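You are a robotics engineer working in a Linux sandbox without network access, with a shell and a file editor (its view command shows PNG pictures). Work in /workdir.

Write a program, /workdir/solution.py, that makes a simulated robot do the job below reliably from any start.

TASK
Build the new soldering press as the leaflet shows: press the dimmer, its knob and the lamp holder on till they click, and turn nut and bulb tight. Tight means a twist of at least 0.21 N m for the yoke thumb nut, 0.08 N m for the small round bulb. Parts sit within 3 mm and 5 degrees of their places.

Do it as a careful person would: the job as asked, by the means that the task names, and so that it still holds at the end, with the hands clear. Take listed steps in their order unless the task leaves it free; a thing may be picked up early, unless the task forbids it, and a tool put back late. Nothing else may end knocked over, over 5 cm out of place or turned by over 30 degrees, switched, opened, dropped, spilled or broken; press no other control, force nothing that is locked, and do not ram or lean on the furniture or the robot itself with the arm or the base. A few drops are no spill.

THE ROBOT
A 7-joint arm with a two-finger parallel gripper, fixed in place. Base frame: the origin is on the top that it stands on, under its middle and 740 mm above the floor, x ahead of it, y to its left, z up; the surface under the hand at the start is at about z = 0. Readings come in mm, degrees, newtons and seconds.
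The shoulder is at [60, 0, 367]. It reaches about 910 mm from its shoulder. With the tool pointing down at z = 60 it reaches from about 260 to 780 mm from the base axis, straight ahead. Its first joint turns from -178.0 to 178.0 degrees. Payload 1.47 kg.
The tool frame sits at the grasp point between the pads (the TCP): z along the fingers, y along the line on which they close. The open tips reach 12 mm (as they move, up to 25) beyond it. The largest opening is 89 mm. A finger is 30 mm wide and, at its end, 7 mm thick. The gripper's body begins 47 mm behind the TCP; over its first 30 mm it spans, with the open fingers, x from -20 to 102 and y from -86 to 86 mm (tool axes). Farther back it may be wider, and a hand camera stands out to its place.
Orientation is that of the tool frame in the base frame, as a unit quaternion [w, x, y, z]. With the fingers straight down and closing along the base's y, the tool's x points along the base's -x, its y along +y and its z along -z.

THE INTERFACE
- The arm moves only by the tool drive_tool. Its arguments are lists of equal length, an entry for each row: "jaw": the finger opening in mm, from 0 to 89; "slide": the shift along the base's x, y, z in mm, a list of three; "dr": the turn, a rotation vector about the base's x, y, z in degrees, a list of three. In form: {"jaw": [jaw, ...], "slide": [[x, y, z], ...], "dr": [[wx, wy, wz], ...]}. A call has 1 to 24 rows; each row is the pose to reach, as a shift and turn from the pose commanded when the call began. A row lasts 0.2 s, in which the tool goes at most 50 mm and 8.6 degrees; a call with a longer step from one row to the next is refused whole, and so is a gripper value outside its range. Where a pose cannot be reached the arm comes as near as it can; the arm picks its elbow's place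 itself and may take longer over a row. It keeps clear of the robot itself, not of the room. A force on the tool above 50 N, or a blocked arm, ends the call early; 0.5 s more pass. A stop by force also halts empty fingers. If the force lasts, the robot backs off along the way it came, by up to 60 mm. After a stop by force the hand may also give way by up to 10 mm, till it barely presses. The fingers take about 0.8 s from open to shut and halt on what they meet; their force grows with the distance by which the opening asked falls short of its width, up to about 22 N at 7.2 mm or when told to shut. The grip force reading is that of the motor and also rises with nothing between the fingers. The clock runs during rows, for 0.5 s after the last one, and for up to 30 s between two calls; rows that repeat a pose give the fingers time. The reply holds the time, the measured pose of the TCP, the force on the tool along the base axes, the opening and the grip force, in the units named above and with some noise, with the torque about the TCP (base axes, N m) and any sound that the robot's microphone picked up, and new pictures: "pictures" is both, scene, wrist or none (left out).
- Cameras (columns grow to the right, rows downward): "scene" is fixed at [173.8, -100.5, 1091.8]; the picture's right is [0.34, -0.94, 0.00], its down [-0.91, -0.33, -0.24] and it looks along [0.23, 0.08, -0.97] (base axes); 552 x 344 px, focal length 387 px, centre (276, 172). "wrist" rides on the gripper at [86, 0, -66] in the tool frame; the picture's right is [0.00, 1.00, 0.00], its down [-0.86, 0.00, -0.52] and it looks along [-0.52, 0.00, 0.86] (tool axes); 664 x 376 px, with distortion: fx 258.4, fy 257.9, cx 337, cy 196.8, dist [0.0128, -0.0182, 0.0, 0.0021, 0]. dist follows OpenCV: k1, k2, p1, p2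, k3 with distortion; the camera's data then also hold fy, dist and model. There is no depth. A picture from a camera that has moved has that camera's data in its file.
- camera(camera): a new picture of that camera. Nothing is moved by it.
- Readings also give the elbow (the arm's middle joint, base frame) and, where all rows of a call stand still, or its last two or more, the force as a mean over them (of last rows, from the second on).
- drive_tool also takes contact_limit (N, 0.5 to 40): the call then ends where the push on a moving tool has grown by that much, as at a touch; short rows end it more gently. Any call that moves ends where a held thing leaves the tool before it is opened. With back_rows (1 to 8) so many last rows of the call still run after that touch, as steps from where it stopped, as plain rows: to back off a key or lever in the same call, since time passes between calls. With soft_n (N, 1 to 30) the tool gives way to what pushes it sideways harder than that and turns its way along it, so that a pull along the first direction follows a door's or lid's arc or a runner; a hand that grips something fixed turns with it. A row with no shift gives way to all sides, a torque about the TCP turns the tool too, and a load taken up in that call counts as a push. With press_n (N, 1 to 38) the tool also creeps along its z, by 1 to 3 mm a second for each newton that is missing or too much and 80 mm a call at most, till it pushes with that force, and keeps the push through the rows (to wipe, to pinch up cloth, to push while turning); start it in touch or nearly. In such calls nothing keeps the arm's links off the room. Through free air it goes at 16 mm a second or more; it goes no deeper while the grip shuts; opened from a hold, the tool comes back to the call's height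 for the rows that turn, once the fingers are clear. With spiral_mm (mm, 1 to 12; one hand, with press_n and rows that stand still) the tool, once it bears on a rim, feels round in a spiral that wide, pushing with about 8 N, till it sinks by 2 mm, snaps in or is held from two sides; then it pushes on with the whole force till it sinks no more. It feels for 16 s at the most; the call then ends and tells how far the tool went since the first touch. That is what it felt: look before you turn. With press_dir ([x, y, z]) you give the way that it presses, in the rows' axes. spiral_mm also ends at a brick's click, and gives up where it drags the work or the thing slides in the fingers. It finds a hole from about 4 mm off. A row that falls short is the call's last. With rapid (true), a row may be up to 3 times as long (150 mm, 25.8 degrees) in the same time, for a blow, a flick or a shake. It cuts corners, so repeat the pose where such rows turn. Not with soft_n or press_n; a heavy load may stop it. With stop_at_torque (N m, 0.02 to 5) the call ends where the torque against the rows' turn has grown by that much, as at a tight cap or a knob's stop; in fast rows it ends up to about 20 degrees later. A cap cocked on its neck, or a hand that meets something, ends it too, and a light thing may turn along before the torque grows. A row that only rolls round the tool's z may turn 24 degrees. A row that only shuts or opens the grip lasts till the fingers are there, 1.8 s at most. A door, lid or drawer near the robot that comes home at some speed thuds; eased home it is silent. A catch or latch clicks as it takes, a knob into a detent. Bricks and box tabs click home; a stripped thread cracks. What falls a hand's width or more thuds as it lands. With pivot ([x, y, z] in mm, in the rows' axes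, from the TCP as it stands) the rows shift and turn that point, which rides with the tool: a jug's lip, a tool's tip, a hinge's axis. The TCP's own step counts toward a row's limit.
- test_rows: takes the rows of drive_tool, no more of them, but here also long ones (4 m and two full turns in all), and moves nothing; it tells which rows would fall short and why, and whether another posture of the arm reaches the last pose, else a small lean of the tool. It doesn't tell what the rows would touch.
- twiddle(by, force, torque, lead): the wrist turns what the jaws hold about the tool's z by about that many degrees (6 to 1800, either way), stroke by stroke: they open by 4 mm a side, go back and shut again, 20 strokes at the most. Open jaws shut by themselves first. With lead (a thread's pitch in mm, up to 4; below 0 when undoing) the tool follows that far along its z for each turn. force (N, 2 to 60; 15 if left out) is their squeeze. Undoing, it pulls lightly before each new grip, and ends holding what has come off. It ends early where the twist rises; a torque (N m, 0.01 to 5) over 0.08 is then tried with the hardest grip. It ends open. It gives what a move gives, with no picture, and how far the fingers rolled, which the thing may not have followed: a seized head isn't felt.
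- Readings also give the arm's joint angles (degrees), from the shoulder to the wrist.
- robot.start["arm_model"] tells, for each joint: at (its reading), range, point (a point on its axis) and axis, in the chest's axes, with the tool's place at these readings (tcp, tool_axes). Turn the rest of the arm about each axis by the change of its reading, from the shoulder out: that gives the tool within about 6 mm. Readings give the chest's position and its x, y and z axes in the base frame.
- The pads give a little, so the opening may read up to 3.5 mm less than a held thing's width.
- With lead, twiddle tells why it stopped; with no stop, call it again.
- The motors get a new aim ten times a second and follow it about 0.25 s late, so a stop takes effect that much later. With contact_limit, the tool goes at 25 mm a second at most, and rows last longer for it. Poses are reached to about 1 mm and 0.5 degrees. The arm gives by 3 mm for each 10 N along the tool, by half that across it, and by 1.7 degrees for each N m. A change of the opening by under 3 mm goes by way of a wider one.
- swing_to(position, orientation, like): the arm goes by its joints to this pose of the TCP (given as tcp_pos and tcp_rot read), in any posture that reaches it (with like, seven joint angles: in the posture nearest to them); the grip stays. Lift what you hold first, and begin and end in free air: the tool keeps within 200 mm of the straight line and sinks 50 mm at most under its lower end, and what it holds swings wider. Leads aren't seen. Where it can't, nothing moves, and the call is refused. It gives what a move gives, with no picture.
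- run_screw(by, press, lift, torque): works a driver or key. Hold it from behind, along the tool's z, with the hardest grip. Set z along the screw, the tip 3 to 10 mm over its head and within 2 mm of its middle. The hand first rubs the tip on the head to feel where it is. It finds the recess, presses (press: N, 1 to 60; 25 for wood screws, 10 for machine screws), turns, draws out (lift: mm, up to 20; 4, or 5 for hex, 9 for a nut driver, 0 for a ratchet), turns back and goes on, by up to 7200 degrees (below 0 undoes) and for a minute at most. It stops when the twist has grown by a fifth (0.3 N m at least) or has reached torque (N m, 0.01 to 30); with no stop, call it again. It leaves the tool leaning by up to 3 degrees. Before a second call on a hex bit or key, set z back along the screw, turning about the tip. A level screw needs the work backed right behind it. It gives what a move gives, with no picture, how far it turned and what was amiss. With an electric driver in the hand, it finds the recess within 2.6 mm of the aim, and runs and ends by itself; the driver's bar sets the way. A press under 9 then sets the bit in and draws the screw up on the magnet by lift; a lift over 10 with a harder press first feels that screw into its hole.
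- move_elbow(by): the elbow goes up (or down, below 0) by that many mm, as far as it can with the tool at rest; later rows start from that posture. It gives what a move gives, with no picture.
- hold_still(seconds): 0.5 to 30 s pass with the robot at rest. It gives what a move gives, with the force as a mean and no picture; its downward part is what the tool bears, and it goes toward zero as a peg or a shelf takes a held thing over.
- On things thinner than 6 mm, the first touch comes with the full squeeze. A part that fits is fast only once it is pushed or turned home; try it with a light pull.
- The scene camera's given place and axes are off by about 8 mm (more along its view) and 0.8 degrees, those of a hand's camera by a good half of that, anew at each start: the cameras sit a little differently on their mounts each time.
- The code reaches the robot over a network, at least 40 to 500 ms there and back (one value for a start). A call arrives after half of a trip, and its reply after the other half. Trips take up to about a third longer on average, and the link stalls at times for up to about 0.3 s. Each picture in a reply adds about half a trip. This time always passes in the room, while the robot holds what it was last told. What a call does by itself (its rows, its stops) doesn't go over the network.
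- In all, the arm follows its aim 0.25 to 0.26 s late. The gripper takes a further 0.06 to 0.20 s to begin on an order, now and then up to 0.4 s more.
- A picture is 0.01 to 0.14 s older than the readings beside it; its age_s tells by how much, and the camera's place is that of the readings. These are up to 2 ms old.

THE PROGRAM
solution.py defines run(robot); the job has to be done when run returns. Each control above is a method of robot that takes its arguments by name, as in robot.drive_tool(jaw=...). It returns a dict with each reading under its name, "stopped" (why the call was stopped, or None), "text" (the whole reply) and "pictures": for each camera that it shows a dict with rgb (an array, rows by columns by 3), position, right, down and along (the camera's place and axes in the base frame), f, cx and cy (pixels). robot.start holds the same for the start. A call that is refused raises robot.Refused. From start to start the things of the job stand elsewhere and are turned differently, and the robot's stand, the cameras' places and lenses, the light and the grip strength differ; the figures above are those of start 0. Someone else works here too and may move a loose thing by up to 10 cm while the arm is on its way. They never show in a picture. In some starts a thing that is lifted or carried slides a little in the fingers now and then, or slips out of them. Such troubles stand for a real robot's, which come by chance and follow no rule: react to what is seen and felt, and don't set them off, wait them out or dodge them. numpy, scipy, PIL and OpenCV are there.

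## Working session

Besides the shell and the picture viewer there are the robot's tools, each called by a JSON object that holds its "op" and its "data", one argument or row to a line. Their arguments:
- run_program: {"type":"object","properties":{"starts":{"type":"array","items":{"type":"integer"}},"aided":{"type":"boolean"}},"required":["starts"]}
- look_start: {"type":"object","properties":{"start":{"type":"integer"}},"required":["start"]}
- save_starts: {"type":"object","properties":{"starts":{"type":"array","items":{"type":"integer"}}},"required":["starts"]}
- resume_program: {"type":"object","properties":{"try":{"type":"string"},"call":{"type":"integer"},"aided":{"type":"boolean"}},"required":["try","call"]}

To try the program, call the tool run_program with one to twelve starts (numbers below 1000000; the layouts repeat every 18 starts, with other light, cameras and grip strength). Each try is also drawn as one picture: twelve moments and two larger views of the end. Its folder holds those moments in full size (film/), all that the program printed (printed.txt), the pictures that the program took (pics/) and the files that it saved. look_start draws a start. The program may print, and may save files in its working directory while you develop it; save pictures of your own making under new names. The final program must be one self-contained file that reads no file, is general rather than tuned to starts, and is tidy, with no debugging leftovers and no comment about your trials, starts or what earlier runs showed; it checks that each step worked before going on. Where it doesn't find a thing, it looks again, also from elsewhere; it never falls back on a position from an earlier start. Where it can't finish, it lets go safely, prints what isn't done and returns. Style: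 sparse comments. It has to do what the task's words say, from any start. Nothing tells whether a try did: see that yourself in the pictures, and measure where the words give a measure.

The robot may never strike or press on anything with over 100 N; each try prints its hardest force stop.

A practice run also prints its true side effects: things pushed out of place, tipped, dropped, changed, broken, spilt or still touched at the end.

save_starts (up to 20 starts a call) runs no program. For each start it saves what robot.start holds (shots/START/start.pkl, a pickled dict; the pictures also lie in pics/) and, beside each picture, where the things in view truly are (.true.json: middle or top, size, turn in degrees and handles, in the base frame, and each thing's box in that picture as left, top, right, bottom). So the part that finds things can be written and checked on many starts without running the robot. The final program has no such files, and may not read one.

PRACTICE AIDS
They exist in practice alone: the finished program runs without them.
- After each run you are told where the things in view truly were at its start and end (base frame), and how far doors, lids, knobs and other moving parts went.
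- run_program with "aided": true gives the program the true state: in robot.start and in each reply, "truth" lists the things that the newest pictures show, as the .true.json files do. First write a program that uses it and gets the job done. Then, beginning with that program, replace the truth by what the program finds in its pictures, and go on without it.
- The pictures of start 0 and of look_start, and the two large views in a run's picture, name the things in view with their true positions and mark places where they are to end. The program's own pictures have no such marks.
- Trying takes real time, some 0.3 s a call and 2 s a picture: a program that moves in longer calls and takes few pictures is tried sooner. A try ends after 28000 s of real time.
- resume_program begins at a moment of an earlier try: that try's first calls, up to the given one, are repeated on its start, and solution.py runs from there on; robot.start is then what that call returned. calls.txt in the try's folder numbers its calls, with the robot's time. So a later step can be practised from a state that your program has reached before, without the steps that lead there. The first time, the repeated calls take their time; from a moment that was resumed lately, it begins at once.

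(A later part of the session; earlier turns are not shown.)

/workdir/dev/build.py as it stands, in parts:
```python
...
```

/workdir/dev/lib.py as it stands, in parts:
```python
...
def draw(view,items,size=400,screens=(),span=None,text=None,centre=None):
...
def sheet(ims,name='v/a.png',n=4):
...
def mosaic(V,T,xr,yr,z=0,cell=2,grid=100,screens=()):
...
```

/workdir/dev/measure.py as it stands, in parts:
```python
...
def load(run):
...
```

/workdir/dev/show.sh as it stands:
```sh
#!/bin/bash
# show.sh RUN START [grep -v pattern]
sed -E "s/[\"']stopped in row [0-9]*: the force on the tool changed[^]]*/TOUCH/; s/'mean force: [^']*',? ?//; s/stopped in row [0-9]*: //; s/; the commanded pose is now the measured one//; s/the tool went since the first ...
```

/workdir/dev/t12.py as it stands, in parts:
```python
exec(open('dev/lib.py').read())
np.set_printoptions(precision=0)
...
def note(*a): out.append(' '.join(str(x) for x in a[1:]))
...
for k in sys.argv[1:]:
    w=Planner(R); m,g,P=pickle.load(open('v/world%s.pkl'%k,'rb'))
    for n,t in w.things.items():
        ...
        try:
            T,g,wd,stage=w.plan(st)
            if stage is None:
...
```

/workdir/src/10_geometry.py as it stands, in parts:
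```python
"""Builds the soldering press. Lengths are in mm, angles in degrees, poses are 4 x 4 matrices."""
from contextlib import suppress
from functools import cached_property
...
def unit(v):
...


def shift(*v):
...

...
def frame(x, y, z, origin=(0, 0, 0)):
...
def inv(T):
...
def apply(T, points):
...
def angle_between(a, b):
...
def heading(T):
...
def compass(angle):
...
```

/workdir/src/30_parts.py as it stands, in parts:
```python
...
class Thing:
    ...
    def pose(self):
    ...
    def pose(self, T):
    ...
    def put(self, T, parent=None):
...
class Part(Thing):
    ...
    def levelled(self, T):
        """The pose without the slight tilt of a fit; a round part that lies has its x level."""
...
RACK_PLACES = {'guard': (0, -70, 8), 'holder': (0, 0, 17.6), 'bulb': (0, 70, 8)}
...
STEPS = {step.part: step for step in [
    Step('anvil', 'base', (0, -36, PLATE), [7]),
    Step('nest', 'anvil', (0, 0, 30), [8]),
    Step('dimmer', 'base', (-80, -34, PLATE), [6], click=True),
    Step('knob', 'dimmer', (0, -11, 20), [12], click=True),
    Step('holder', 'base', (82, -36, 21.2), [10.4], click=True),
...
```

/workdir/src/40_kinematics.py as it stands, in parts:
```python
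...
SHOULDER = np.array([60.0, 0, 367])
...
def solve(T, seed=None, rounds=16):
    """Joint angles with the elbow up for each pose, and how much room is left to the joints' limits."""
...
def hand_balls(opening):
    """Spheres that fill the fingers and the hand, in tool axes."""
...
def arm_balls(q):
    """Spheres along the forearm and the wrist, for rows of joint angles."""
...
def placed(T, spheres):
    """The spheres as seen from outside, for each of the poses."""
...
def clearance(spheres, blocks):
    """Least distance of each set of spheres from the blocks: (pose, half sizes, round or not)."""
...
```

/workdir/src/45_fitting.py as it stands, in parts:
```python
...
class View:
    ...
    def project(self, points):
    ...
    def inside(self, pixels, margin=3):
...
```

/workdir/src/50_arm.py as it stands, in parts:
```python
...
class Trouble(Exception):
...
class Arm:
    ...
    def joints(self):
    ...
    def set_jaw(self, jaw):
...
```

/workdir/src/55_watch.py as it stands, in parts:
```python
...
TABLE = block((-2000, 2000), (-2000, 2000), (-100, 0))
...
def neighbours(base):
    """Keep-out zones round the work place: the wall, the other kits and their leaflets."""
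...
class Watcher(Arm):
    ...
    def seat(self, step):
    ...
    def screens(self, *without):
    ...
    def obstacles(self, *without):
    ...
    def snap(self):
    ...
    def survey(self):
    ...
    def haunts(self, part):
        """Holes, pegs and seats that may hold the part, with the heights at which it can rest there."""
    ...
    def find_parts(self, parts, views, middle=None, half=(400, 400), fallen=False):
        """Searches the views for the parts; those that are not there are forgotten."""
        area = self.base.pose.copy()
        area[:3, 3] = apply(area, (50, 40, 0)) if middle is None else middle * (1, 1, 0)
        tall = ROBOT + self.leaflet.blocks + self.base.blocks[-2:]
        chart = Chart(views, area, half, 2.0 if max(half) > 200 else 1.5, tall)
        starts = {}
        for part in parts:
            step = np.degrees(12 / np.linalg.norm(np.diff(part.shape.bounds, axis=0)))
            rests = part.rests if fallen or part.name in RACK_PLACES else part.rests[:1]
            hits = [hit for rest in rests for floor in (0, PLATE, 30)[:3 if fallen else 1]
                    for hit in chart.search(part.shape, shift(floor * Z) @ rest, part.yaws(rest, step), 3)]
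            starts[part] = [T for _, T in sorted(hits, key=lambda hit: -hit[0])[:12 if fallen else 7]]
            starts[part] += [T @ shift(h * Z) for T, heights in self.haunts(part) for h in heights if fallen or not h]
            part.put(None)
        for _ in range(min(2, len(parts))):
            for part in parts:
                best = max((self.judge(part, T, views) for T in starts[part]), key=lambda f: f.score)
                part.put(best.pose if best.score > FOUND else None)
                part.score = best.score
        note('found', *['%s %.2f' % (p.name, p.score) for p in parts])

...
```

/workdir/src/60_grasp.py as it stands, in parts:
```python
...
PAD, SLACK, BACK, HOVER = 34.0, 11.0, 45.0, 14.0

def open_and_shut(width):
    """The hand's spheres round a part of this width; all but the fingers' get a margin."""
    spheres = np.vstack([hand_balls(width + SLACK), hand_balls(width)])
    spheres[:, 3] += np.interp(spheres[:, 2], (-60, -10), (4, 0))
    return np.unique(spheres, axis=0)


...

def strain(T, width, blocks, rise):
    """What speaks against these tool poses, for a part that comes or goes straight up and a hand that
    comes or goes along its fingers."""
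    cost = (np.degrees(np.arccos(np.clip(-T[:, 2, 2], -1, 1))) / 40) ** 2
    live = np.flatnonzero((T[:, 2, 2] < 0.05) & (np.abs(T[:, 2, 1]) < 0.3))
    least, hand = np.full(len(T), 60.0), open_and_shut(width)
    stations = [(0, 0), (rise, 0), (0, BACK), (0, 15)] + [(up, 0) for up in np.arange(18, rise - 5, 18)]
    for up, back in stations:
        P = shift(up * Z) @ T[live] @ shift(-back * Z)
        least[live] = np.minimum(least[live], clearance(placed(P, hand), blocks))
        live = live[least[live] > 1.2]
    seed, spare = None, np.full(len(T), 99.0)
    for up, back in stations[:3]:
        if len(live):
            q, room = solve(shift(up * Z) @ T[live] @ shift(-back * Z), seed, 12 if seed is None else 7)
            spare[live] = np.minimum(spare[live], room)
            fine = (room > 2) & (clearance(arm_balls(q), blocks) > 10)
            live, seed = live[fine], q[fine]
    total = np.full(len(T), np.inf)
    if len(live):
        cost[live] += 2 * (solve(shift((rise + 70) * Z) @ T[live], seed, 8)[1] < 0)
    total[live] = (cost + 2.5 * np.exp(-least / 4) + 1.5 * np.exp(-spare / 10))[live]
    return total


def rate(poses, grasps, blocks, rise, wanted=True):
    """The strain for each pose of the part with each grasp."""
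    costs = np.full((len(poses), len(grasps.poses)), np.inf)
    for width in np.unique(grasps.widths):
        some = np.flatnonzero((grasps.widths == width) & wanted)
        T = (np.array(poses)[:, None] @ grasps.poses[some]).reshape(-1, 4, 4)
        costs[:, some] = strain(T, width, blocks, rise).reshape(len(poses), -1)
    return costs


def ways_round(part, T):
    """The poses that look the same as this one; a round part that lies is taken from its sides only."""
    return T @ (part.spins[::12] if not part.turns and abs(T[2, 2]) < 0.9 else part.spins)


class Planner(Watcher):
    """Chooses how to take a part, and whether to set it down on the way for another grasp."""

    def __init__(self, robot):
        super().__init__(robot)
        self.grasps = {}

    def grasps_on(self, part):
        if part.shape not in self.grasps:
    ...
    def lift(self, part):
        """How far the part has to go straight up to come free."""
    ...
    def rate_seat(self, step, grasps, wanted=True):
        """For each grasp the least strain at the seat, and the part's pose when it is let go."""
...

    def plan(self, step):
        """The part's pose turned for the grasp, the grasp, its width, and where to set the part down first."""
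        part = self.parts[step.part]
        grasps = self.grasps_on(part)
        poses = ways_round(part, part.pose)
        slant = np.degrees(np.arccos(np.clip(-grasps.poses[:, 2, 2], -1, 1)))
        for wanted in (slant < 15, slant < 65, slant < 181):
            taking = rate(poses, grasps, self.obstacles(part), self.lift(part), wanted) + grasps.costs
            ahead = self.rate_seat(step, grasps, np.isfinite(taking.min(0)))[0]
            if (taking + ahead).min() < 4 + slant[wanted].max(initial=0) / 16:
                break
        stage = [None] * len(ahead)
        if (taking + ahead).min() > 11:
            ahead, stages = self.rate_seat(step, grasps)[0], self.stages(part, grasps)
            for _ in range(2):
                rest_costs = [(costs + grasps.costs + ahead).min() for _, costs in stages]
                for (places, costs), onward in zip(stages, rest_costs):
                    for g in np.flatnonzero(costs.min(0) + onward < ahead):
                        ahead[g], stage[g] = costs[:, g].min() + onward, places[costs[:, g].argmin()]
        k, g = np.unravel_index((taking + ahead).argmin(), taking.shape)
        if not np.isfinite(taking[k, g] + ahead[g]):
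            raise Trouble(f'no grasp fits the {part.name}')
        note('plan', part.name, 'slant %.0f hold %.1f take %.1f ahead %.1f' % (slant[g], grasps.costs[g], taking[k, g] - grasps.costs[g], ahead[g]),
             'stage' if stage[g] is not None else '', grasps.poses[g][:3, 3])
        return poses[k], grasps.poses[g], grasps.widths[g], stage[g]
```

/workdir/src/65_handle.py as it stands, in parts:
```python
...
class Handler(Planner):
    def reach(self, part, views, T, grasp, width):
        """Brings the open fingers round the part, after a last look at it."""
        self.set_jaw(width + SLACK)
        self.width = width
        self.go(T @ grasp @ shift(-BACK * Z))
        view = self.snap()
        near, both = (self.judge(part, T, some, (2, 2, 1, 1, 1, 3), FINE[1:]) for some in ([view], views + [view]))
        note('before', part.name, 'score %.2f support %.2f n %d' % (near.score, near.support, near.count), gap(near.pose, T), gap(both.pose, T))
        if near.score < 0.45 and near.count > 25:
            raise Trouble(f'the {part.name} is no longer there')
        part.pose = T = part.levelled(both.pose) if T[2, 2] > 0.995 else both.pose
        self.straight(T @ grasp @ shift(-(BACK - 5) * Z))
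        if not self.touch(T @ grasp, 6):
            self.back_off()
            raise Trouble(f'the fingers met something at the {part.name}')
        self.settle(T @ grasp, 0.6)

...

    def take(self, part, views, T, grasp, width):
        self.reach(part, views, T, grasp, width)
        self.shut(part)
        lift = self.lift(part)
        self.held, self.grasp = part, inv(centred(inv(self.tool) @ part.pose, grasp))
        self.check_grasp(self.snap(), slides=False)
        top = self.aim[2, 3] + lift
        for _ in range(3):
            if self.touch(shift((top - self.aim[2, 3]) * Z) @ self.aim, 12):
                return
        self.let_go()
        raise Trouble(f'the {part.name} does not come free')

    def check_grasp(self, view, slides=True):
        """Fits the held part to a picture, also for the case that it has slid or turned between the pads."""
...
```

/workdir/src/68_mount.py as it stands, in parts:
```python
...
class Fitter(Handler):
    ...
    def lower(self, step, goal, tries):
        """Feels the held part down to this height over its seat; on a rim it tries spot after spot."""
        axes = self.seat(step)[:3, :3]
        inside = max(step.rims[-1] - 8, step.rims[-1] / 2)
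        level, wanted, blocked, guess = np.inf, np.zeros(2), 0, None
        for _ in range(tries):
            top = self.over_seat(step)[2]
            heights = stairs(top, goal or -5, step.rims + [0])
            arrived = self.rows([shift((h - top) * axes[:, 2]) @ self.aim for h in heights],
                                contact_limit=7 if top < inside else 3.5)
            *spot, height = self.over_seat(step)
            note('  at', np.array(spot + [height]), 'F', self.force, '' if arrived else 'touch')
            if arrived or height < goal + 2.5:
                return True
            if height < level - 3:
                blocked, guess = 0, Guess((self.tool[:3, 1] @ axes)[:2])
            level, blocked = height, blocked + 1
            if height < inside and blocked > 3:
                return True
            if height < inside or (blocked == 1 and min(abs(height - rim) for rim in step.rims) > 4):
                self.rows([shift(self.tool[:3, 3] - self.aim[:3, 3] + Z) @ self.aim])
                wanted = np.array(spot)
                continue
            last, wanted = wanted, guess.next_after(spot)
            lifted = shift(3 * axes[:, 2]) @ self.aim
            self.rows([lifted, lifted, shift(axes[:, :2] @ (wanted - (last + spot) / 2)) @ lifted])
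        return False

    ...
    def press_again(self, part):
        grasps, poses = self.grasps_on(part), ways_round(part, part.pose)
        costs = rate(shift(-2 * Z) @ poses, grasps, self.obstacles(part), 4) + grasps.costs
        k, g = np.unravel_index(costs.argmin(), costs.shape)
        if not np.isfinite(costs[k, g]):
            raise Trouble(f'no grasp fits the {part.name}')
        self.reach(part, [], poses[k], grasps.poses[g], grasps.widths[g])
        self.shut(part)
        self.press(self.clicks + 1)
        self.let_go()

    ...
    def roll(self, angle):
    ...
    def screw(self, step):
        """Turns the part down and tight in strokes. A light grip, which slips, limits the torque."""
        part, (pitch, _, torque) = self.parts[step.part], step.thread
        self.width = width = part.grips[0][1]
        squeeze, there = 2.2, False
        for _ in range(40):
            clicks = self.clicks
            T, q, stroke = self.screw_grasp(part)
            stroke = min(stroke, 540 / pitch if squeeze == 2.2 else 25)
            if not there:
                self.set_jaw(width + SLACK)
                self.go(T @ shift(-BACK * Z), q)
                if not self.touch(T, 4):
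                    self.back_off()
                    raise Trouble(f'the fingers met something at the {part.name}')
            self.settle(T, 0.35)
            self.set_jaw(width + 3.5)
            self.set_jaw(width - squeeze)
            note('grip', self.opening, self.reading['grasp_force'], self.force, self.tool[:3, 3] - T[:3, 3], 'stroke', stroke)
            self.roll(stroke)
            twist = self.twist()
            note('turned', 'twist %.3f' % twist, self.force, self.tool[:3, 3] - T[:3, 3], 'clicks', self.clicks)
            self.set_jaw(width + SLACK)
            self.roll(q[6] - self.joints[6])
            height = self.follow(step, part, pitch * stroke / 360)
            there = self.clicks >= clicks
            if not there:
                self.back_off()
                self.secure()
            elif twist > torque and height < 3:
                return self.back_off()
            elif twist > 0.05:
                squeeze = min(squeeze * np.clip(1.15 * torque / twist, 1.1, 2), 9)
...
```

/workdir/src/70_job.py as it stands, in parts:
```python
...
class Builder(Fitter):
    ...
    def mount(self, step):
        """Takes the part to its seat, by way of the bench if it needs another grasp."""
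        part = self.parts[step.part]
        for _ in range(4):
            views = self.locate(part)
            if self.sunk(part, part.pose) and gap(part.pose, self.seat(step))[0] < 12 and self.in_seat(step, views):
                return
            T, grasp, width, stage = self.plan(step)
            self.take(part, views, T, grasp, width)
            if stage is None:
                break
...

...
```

```bash
cd /workdir && python - <<'E'
def sub(path, pairs):
    s=open(path).read()
    for a,b in pairs:
        assert s.count(a)==1,(path,a,s.count(a))
        s=s.replace(a,b)
    open(path,'w').write(s)
sub('src/55_watch.py',[("""            starts[part] += [T @ shift(h * Z) for T, heights in self.haunts(part) for h in heights if fallen or not h]
""","""            if fallen or part.name in RACK_PLACES:
                starts[part] += [T @ shift(h * Z) for T, heights in self.haunts(part) for h in heights]
""")])
sub('src/68_mount.py',[("""            if not there:
                self.set_jaw(width + SLACK)
""","""            if there:
                self.roll(q[6] - self.joints[6])
            else:
                self.set_jaw(width + SLACK)
"""),("""            self.roll(q[6] - self.joints[6])
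            height =""","""            height =""")])
E
dev/show.sh 18 7 | tail -22 | cut -c1-170 | head -12
cat > dev/t16.py <<'E'
exec(open('dev/lib.py').read())
ims=[]
for k,name in ((2,'holder'),(5,'nut')):
    w=Planner(FakeRobot); m,g,P=pickle.load(open('v/world%s.pkl'%k,'rb'))
    for n,t in w.things.items():
        if P[n] is not None: t.put(t.levelled(P[n]) if n in w.parts else P[n])
    w.zones=neighbours(w.base.pose); p=w.parts[name]
    print(p.pose, apply(inv(w.base.pose),p.middle), apply(inv(w.base.pose),SHOULDER), np.linalg.norm(p.middle-SHOULDER))
    G=w.grasps_on(p); poses=ways_round(p,p.pose); T=(poses[:,None]@G.poses).reshape(-1,4,4); wd=G.widths[0]
    T=T[(T[:,2,2]<.05)&(np.abs(T[:,2,1])<.3)]
    room=solve(T)[1]; print(len(T),'reachable',(room>2).sum())
    T=T[room>2]; room=room[room>2]
    groups={'table':[TABLE],'zones':w.zones,**{n:t.blocks for n,t in w.things.items() if t is not p}}
    C={n:clearance(placed(T,open_and_shut(wd)),b) for n,b in groups.items()}
    least=np.min(list(C.values()),0)
    for i in np.argsort(-least)[:6]: print('slant %.0f room %.0f'%(angle_between(T[i,:3,2],-Z),room[i]),{n:round(c[i],1) for n,c in C.items() if c[i]<10}, solve(shift(20*Z)@T[i])[1], solve(T[i]@shift(-45*Z))[1])
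    V,B,_=survey((8,k)); im=mosaic(V,B,(-60,540),(100,500),0,1)
    e=apply(inv(B),p.middle); s=apply(inv(B),SHOULDER); d=unit((s-e)[:2])
    cv2.arrowedLine(im,(int(e[0]+60+30*d[0]),int(500-e[1]-30*d[1])),(int(e[0]+60+90*d[0]),int(500-e[1]-90*d[1])),(255,0,0),2); ims.append(im)
sheet(ims,n=2)
E
python dev/t16.py
```

```text
9/440s shut [-0.1 0.0 -0.5] [22.8 14.3 1.6 142.4 -0.7 23.2 -150.0] F [-0.9 -0.0 1.5] M [0.0 1.0 2.0] 44.8 6.2   (lder 43.0 -2.0 0)
10/441s roll [-0.1 0.0 -0.5] [23.4 14.3 1.1 142.4 -0.4 23.2 -146.6] F [0.0 -0.7 0.3] M [1.0 -1.0 16.0] 44.8 5.7   (lder 43.0 -2.0 0)
11/442s roll [-0.1 0.0 -0.5] [23.9 14.3 0.6 142.4 -0.1 23.2 -143.2] F [0.1 -0.2 -0.3] M [-3.0 1.0 15.0] 44.8 6.7   (lder 43.0 -2.0 0)
12/443s roll [-0.3 -0.1 -0.5] [24.5 14.3 0.1 142.4 0.2 23.2 -139.7] F [0.5 0.8 -2.2] M [-2.0 1.0 14.0] 44.8 6.3   (lder 43.0 -2.0 0)
13/444s roll [0.0 -0.1 -0.5] [25.1 14.3 -0.5 142.4 0.4 23.2 -136.2] F [0.5 -1.1 -0.3] M [0.0 -1.0 15.0] 44.4 5.5   (lder 43.0 -2.0 0)
14/446s roll [-0.3 -0.1 -0.5] [25.7 14.3 -1.0 142.4 0.7 23.3 -132.7] F [0.5 -0.1 -1.8] M [-2.0 2.0 17.0] 43.8 5.6   (lder 43.0 -2.0 0)
15/447s roll [0.3 -0.2 -0.4] [26.2 14.3 -1.5 142.4 1.0 23.2 -129.4] F [0.0 -0.8 0.6] M [-4.0 -1.0 15.0] 44.6 6.0   (lder 43.0 -2.0 0)
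16/448s roll [-0.3 0.0 -0.4] [26.9 14.2 -2.1 142.5 1.1 23.2 -125.7] F [0.1 -0.5 -2.6] M [-1.0 2.0 17.0] 44.8 6.1   (lder 43.0 -2.0 0)
17/449s roll [0.2 -0.2 -0.4] [27.4 14.3 -2.6 142.3 1.4 23.3 -122.2] F [-0.9 -0.9 -0.2] M [-1.0 -4.0 18.0] 44.8 5.9   (lder 43.0 -2.0 0)
18/450s roll [0.2 -0.3 -0.4] [28.0 14.3 -3.2 142.3 1.7 23.3 -118.4] F [-0.3 -0.9 0.4] M [-1.0 -1.0 12.0] 44.5 5.8   (lder 43.0 -2.0 0)
19/451s roll [0.0 -0.2 -0.4] [28.6 14.3 -3.7 142.3 2.0 23.4 -115.0] F [-0.4 0.3 1.1] M [2.0 0.0 17.0] 44.5 5.7   (lder 43.0 -2.0 0)
20/452s roll [-0.2 0.0 -0.4] [29.2 14.3 -4.2 142.3 2.3 23.4 -111.7] F [0.5 0.3 0.0] M [-1.0 0.0 18.0] 44.5 5.9   (lder 43.0 -2.0 0)
[[  0.9    0.     0.44 846.33]
 [  0.44  -0.01  -0.9  -71.98]
 [ -0.     1.    -0.01  17.92]
 [  0.     0.     0.     1.  ]] [323.55 270.71  17.75] [-303.65 -227.16  367.  ] 873.6278179027328
222 reachable 0
[[  0.71   0.71   0.   845.52]
 [ -0.71   0.71   0.   -33.42]
 [ -0.    -0.     1.    -0.73]
 [  0.     0.     0.     1.  ]] [175.48 354.55   7.27] [-403.8  -177.04  367.  ] 864.6216025533175
1800 reachable 229
slant 60 room 18 {'table': np.float64(-5.5), 'leaflet': np.float64(-9.9)} [22.91] [28.63]
slant 40 room 9 {'table': np.float64(-10.0), 'leaflet': np.float64(-9.3)} [14.19] [26.67]
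slant 40 room 9 {'table': np.float64(-10.0), 'leaflet': np.float64(-9.3)} [14.19] [26.67]
slant 60 room 14 {'table': np.float64(-10.0), 'leaflet': np.float64(-10.1)} [19.43] [27.73]
slant 60 room 17 {'table': np.float64(-7.5), 'leaflet': np.float64(-10.2)} [21.41] [28.23]
slant 50 room 14 {'table': np.float64(-10.3), 'leaflet': np.float64(-10.3)} [18.63] [30.29]
```

View /workdir/v/a.png

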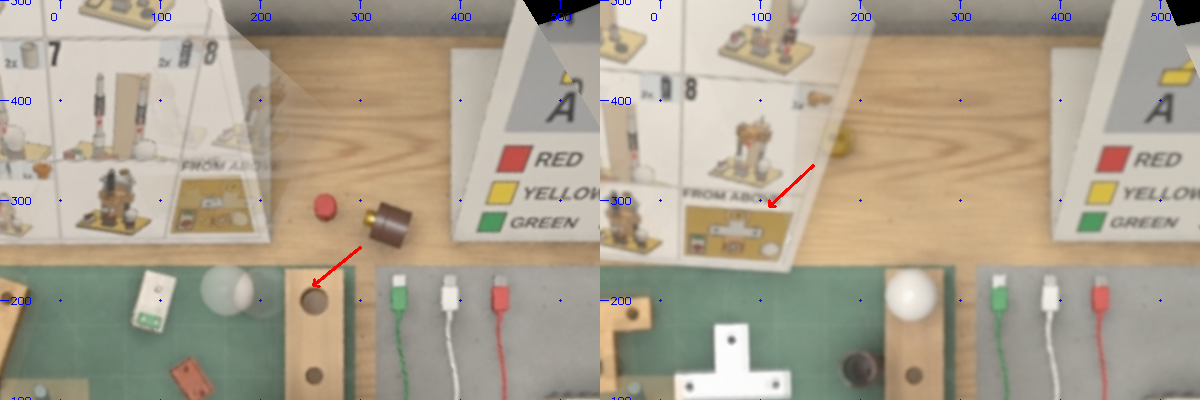

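```bash
cd /workdir && cat > dev/t16.py <<'E'
exec(open('dev/lib.py').read())
k,name=5,'nut'
w=Planner(FakeRobot); m,g,P=pickle.load(open('v/world%s.pkl'%k,'rb'))
for n,t in w.things.items():
    if P[n] is not None: t.put(t.levelled(P[n]) if n in w.parts else P[n])
w.zones=neighbours(w.base.pose); p=w.parts[name]; p.pose=shift(0,0,.7)@p.pose
print(apply(inv(w.leaflet.pose),p.middle), heading(inv(w.base.pose)@w.leaflet.pose))
for az in (-110,-100,-95,-90,-85,-80,-75):
  row=[]
  for sl in (35,45,55,65,72):
    back=apply(w.leaflet.pose,compass(az))-w.leaflet.pose[:3,3]; z=-(np.sin(np.radians(sl))*back+np.cos(np.radians(sl))*Z); y=unit(np.cross(z,Z)); best=None
    for sgn in (1,-1):
      for bite,h in product((0,3),(13,16,19)):
        T=frame(np.cross(sgn*y,z),sgn*y,z,p.pose[:3,3]+h*Z-z*(25-bite))
        q,room=solve(T,rounds=40); H=placed(T,hand_balls(38))
        c=(clearance(H,w.leaflet.blocks)[0],clearance(H,[TABLE])[0],clearance(arm_balls(q),[TABLE]+w.screens(p))[0],room[0])
        if best is None or min(c[:2])>min(best[:2]): best=c
    row.append('%4.0f %4.0f %4.0f %4.0f |'%best)
  print(az,*row)
V,B,_=survey((8,k))
ims=[draw(v,[(p.shape,p.pose),(w.leaflet.shape,w.leaflet.pose)],440,span=200,centre=p.middle) for v in V if v.inside(v.project(p.middle),30)]
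sheet(ims[:3],n=3)
E
python dev/t16.py
```

```text
[249.47 129.86   8.37] -3.9996451978460676
-110  -23   11   40   34 |  -20    4   -7   34 |  -22   -1  -58   22 |  -22   -2  -43  -99 |  -23   -8  -50  -99 |
-100  -19    5   42   27 |  -24    1   16   32 |  -27   -1  -33   26 |  -29    5  -53   14 |  -27   -8  -53  -99 |
-95  -16    2   38   22 |  -19    1   20   27 |  -20   -1   -0   28 |  -21    5  -18   29 |  -21   -8  -27   25 |
-90  -12    2   36   17 |  -13    1   18   23 |  -12    7    6   26 |  -12    5  -13   24 |  -12   -1  -19   22 |
-85   -7    2   32    9 |   -6    1   15   16 |   -7   -1   -2   17 |   -7   -2  -16   15 |   -8   -5  -24   11 |
-80   -2    2   15  -10 |   -8    1    9    5 |  -11   -1   -7    6 |  -11   -2  -22    0 |  -10   -8  -48  -99 |
-75   -5    2   -5  -99 |  -10    1    5  -99 |   -9    1  -19  -99 |   -7   -1  -15  -99 |   -6   -4   -7  -99 |
```

View /workdir/v/a.png

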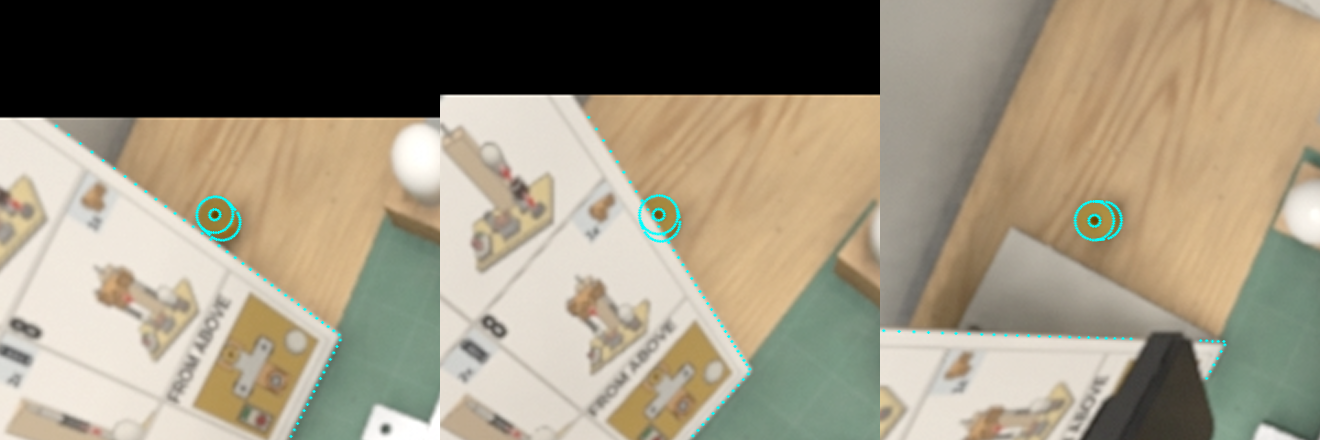

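```bash
cd /workdir && cat > dev/sub.py <<'E'
def sub(path, *pairs):
    path='/workdir/'+path; s=open(path).read()
    for a,b in pairs:
        assert s.count(a)==1,(path,a,s.count(a))
        s=s.replace(a,b)
    open(path,'w').write(s)
def cut(path,a,b,new):
    path='/workdir/'+path; s=open(path).read(); i=s.index(a); j=s.index(b,i) if b else len(s)
    open(path,'w').write(s[:i]+new+s[j:])
E
python - <<'E'
exec(open('/workdir/dev/sub.py').read())
sub('src/60_grasp.py',
('''def open_and_shut(width):''','''def open_and_shut(width, aside=0.0):'''),
("hand_balls(width + SLACK), hand_balls(width)])","hand_balls(width + SLACK + 2 * abs(aside)), hand_balls(width)])"),
("def strain(T, width, blocks, rise):","def strain(T, hand, blocks, rise):"),
("(np.abs(T[:, 2, 1]) < 0.3))\n    least, hand = np.full(len(T), 60.0), open_and_shut(width)","(np.abs(T[:, 2, 1]) < 0.55))\n    least = np.full(len(T), 60.0)"),
("-1, 1))) / 40) ** 2\n","-1, 1))) / 40) ** 2 + 4 * np.abs(T[:, 2, 1])\n"),
('''def rate(poses, grasps, blocks, rise, wanted=True):
    """The strain for each pose of the part with each grasp."""''','''def rate(poses, grasps, blocks, rise, wanted=True, aside=0.0):
    """The strain for each pose of the part with each grasp; the hand may stand aside and sweep the part in."""'''),
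("grasps.poses[some]).reshape(-1, 4, 4)\n        costs[:, some] = strain(T, width, blocks, rise)","grasps.poses[some] @ shift(aside * Y)).reshape(-1, 4, 4)\n        costs[:, some] = strain(T, open_and_shut(width, aside), blocks, rise)"),
('''    """The poses that look the same as this one; a round part that lies is taken from its sides only."""
    return T @ (part.spins[::12] if not part.turns and abs(T[2, 2]) < 0.9 else part.spins)
''','''    """The poses that look the same as this one; a round part that lies is taken from its sides only."""
    poses = T @ part.spins
    return poses if part.turns else poses[np.abs(poses[:, 2, 0]) < 0.55]
'''))
cut('src/60_grasp.py','    def plan(self',None,'''    def plan(self, step):
        """How to take the part, and where to set it down first if that grasp does not do for its seat."""
        part = self.parts[step.part]
        grasps, poses = self.grasps_on(part), ways_round(part, part.pose)
        slant = np.degrees(np.arccos(np.clip(-grasps.poses[:, 2, 2], -1, 1)))
        for most, aside in ((15, 0), (65, 0), (181, 0), (181, 10), (181, -10), (181, 18), (181, -18)):
            taking = rate(poses, grasps, self.obstacles(part), self.lift(part), slant < most, aside) + grasps.costs
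            ahead = self.rate_seat(step, grasps, np.isfinite(taking.min(0)))[0]
            if (taking + ahead).min() < 4 + most / 16 or (most > 180 and np.isfinite(taking.min())):
                break
        stage = [None] * len(ahead)
        if (taking + ahead).min() > 11:
            ahead, stages = self.rate_seat(step, grasps)[0], self.stages(part, grasps)
            for _ in range(2):
                rest_costs = [(costs + grasps.costs + ahead).min() for _, costs in stages]
                for (places, costs), onward in zip(stages, rest_costs):
                    for g in np.flatnonzero(costs.min(0) + onward < ahead):
                        ahead[g], stage[g] = costs[:, g].min() + onward, places[costs[:, g].argmin()]
        k, g = np.unravel_index((taking + ahead).argmin(), taking.shape)
        if not np.isfinite(taking[k, g] + ahead[g]):
            raise Trouble(f'no grasp fits the {part.name}')
        note('plan', part.name, 'slant %.0f hold %.1f take %.1f ahead %.1f' % (slant[g], grasps.costs[g], taking[k, g] - grasps.costs[g], ahead[g]), 'stage' if stage[g] is not None else '', aside or '', grasps.poses[g][:3, 3])
        return Hold(poses[k], grasps.poses[g], grasps.widths[g], aside), stage[g]
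''')
sub('src/60_grasp.py',("class Planner(","""Hold = namedtuple('Hold', 'pose grasp width aside')


class Planner("""))
sub('src/10_geometry.py',("from contextlib","from collections import namedtuple\nfrom contextlib"))
sub('src/65_handle.py',
("def reach(self, part, views, T, grasp, width):","def reach(self, part, views, hold):"),
("""        self.set_jaw(width + SLACK)
        self.width = width
""","""        T, grasp, self.width = hold.pose, hold.grasp @ shift(hold.aside * Y), hold.width
        self.set_jaw(hold.width + SLACK + 2 * abs(hold.aside))
"""),
("""    def take(self, part, views, T, grasp, width):
        self.reach(part, views, T, grasp, width)""","""    def take(self, part, views, hold):
        self.reach(part, views, hold)"""),
("part.pose, grasp))\n        self.check_grasp(self.snap(), slides=False)","part.pose, hold.grasp))\n        self.check_grasp(self.snap(), slides=bool(hold.aside))"),
("""        part.pose = T = part.levelled(both.pose) if T[2, 2] > 0.995 else both.pose
""","""        part.pose = T = part.levelled(both.pose) if T[2, 2] > 0.995 else both.pose
"""))
sub('src/68_mount.py',("poses[k], grasps.poses[g], grasps.widths[g])","Hold(poses[k], grasps.poses[g], grasps.widths[g], 0))"))
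sub('src/70_job.py',("""            T, grasp, width, stage = self.plan(step)
            self.take(part, views, T, grasp, width)""","""            hold, stage = self.plan(step)
            self.take(part, views, hold)"""))
sub('dev/t12.py',("T,g,wd,stage=w.plan(st)","(T,g,wd,_),stage=w.plan(st)"))
E
python dev/build.py && time python dev/t12.py 2 5 3 6 9 10 14 17 2>&1 | cut -c1-150 | grep -E "==|holder|nut|no grasp|stage|bulb|guard"
```

```text
2025 lines
== layout 2
holder slant 110 hold 2.1 take 3.8 ahead 18.5 stage  [  0. -19.  19.] 208 1.9s
bulb slant 0 hold 4.0 take 0.0 ahead 0.1   [ 0.  0. 62.]  103 0.2s
nut slant 0 hold 2.5 take 0.6 ahead 0.5   [ 0.  0. 31.]  144 0.2s
guard slant 0 hold 2.5 take 0.0 ahead 2.0   [ 0.  0. 47.]  144 0.2s
== layout 5
holder slant 0 hold 1.0 take 0.4 ahead 0.1   [ 0.  0. 47.]  208 0.2s
bulb slant 10 hold 4.0 take 0.8 ahead 0.1   [ 0. -2. 62.]  103 0.1s
no grasp fits the nut 144 1.8s
guard slant 0 hold 2.5 take 0.2 ahead 1.9   [ 0.  0. 47.]  144 0.2s
== layout 3
holder slant 40 hold 1.8 take 2.6 ahead 1.5   [ 0. 15. 45.]  208 0.1s
bulb slant 30 hold 4.0 take 1.5 ahead 0.7   [ 0. -5. 60.]  103 0.3s
nut slant 10 hold 2.6 take 1.1 ahead 0.8   [ 0.  4. 31.]  144 0.2s
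guard slant 0 hold 2.5 take 0.1 ahead 1.9   [ 0.  0. 47.]  144 0.1s
== layout 6
holder slant 100 hold 2.5 take 1.9 ahead 17.8 stage  [ 0. 20. 23.] 208 1.3s
bulb slant 60 hold 5.2 take 2.2 ahead 2.3   [ 0. 13. 59.]  103 0.2s
nut slant 0 hold 2.5 take 0.5 ahead 0.6   [ 0.  0. 31.]  144 0.1s
guard slant 0 hold 2.5 take 0.0 ahead 1.9   [ 0.  0. 47.]  144 0.1s
== layout 9
holder slant 110 hold 0.7 take 0.9 ahead 18.6 stage  [ 0. 16. 21.] 208 2.0s
bulb slant 20 hold 4.0 take 0.5 ahead 0.3   [ 0. -4. 61.]  103 0.4s
nut slant 0 hold 2.5 take 0.6 ahead 0.5   [ 0.  0. 31.]  144 0.2s
guard slant 0 hold 2.5 take 0.0 ahead 1.9   [ 0.  0. 47.]  144 0.2s
== layout 10
holder slant 90 hold 0.8 take 1.7 ahead 18.6 stage  [ 0. 12. 26.] 208 1.2s
bulb slant 0 hold 4.0 take 0.0 ahead 0.1   [ 0.  0. 62.]  103 0.1s
nut slant 0 hold 2.5 take 0.6 ahead 0.5   [ 0.  0. 31.]  144 0.1s
guard slant 70 hold 2.2 take 0.7 ahead 14.6 stage  [  0. -15.  32.] 144 0.9s
== layout 14
holder slant 100 hold 1.5 take 0.6 ahead 18.4 stage  [  0. -16.  24.] 208 1.6s
bulb slant 0 hold 4.0 take 0.0 ahead 0.0   [ 0.  0. 62.]  103 0.1s
nut slant 0 hold 2.5 take 0.7 ahead 0.5   [ 0.  0. 31.]  144 0.2s
guard slant 0 hold 2.5 take 0.1 ahead 1.9   [ 0.  0. 47.]  144 0.1s
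== layout 17
holder slant 0 hold 1.0 take 0.0 ahead 0.1   [ 0.  0. 47.]  208 0.3s
bulb slant 40 hold 4.0 take 1.9 ahead 1.1   [ 0.  7. 59.]  103 0.2s
nut slant 0 hold 2.5 take 0.5 ahead 0.5   [ 0.  0. 31.]  144 0.1s
guard slant 40 hold 1.7 take 3.4 ahead 11.7 stage  [ 0. 10. 39.] 144 1.1s
real	1m18.979s
user	1m48.396s
sys	0m1.337s
```

```bash
cd /workdir && cat > dev/t16.py <<'E'
exec(open('dev/lib.py').read())
k,name=5,'nut'
w=Planner(FakeRobot); m,g,P=pickle.load(open('v/world%s.pkl'%k,'rb'))
for n,t in w.things.items():
    if P[n] is not None: t.put(t.levelled(P[n]) if n in w.parts else P[n])
for st in list(STEPS.values())[:14]: w.parts[st.part].put(w.seat(st),w.things[st.parent])
w.zones=neighbours(w.base.pose); p=w.parts[name]; p.pose=shift(0,0,.7)@p.pose
G=w.grasps_on(p); poses=ways_round(p,p.pose); wd=G.widths[0]
for aside in (10,-10,18,-18,24,-24):
    T=(poses[:,None]@G.poses@shift(aside*Y)).reshape(-1,4,4)
    T=T[(T[:,2,2]<.05)]
    room=solve(T,rounds=40)[1]; T=T[room>-5]; room=room[room>-5]
    groups={'table':[TABLE],'zones':w.zones,**{n:t.blocks for n,t in w.things.items() if t is not p}}
    C={n:np.min([clearance(placed(T@shift(-b*Z),open_and_shut(wd,aside)),bl) for b in (0,15,45)],0) for n,bl in groups.items()}
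    least=np.min(list(C.values()),0); print(aside)
    for i in np.argsort(-least)[:3]: print('  slant %.0f room %.0f'%(angle_between(T[i,:3,2],-Z),room[i]),solve(T[i],rounds=12)[1],solve(T[i],rounds=40)[0].round(),{n:round(float(c[i]),1) for n,c in C.items() if c[i]<10},clearance(arm_balls(solve(T[i],rounds=40)[0]),w.obstacles(p)))
E
python dev/t16.py
```

```text
10
  slant 40 room -2 [-1.6] [[-13.  91.  12.  30.  34.  43. -82.]] {'table': -9.3, 'leaflet': -13.1} [7.89]
  slant 50 room 1 [2.56] [[-16.  92.  16.  33.  46.  40. -97.]] {'table': -13.4, 'leaflet': -12.2} [-9.82]
  slant 60 room 1 [3.67] [[ -18.   94.   20.   33.   58.   43. -110.]] {'table': -12.3, 'leaflet': -14.1} [-29.73]
-10
  slant 40 room -2 [-1.6] [[-13.  91.  12.  30.  34.  43.  98.]] {'table': -9.3, 'leaflet': -13.1} [7.89]
  slant 40 room 3 [3.53] [[-14.  88.  13.  35.  34.  41.  96.]] {'table': -5.4, 'leaflet': -17.8} [12.94]
  slant 30 room 12 [12.11] [[-10.  83.   9.  44.  20.  32. 124.]] {'table': -8.4, 'leaflet': -18.4} [32.19]
18
  slant 50 room 23 [23.59] [[-20.  82.  27.  55.  48.  16. -98.]] {'table': -9.6, 'leaflet': -14.4} [1.92]
  slant 60 room 1 [3.61] [[ -19.   94.   19.   33.   57.   44. -110.]] {'table': -6.8, 'rack': 9.2, 'leaflet': -14.7} [-23.82]
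  slant 40 room 22 [22.79] [[-15.  80.  17.  54.  33.  21. -75.]] {'table': -5.4, 'leaflet': -15.4} [21.02]
-18
  slant 40 room 22 [22.79] [[-15.  80.  17.  54.  33.  21. 105.]] {'table': -5.4, 'leaflet': -15.4} [21.02]
  slant 30 room 1 [1.62] [[ -9.  89.   8.  33.  19.  36. 126.]] {'table': -13.6, 'leaflet': -16.3} [28.99]
  slant 40 room 23 [24.55] [[-16.  79.  17.  55.  33.  21. 105.]] {'table': -2.4, 'leaflet': -16.8} [22.44]
24
  slant 20 room -2 [-1.52] [[ -7.  87.   3.  30.   7.  44. -26.]] {'table': 4.4, 'leaflet': -16.2} [6.94]
  slant 60 room 17 [11.1] [[ -22.   87.   30.   49.   68.   21. -121.]] {'table': -12.3, 'leaflet': -16.8} [-14.7]
  slant 40 room 19 [20.31] [[-15.  81.  16.  51.  33.  23. -74.]] {'table': -5.4, 'leaflet': -17.1} [19.07]
-24
  slant 20 room -2 [-1.52] [[ -7.  87.   3.  30.   7.  44. 154.]] {'table': 4.4, 'leaflet': -16.2} [6.94]
  slant 40 room 19 [20.31] [[-15.  81.  16.  51.  33.  23. 106.]] {'table': -5.4, 'leaflet': -17.1} [19.07]
  slant 50 room -2 [-1.71] [[ -17.   92.   14.   30.   43.   56. -104.]] {'table': -6.3, 'leaflet': -18.6} [-6.04]
```

```bash
cd /workdir && python - <<'E'
exec(open('/workdir/dev/sub.py').read())
sub('src/60_grasp.py',
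('def open_and_shut(width, aside=0.0):','def open_and_shut(width):'),
(" + 2 * abs(aside))",")"),
(', wanted=True, aside=0.0):\n    """The strain for each pose of the part with each grasp; the hand may stand aside and sweep the part in."""',', wanted=True):\n    """The strain for each pose of the part with each grasp."""'),
(" @ shift(aside * Y))",")"),("open_and_shut(width, aside)","open_and_shut(width)"),
("for most, aside in ((15, 0), (65, 0), (181, 0), (181, 10), (181, -10), (181, 18), (181, -18)):","for most in (15, 65, 181):"),
("slant < most, aside)","slant < most)"),(" or (most > 180 and np.isfinite(taking.min())):",":"),(" aside or '',",""),("grasps.widths[g], aside)","grasps.widths[g])"),("grasp width aside","grasp width"))
sub('src/65_handle.py',("hold.pose, hold.grasp @ shift(hold.aside * Y), hold.width","hold"),(" + 2 * abs(hold.aside))",")"),("slides=bool(hold.aside)","slides=False"))
sub('src/68_mount.py',("grasps.widths[g], 0))","grasps.widths[g]))"))
sub('dev/t12.py',("(T,g,wd,_)","(T,g,wd)"))
E
python dev/build.py && python -m pyflakes solution.py 2>&1 | head
```

```text
2025 lines
python3.13: No module named pyflakes
```

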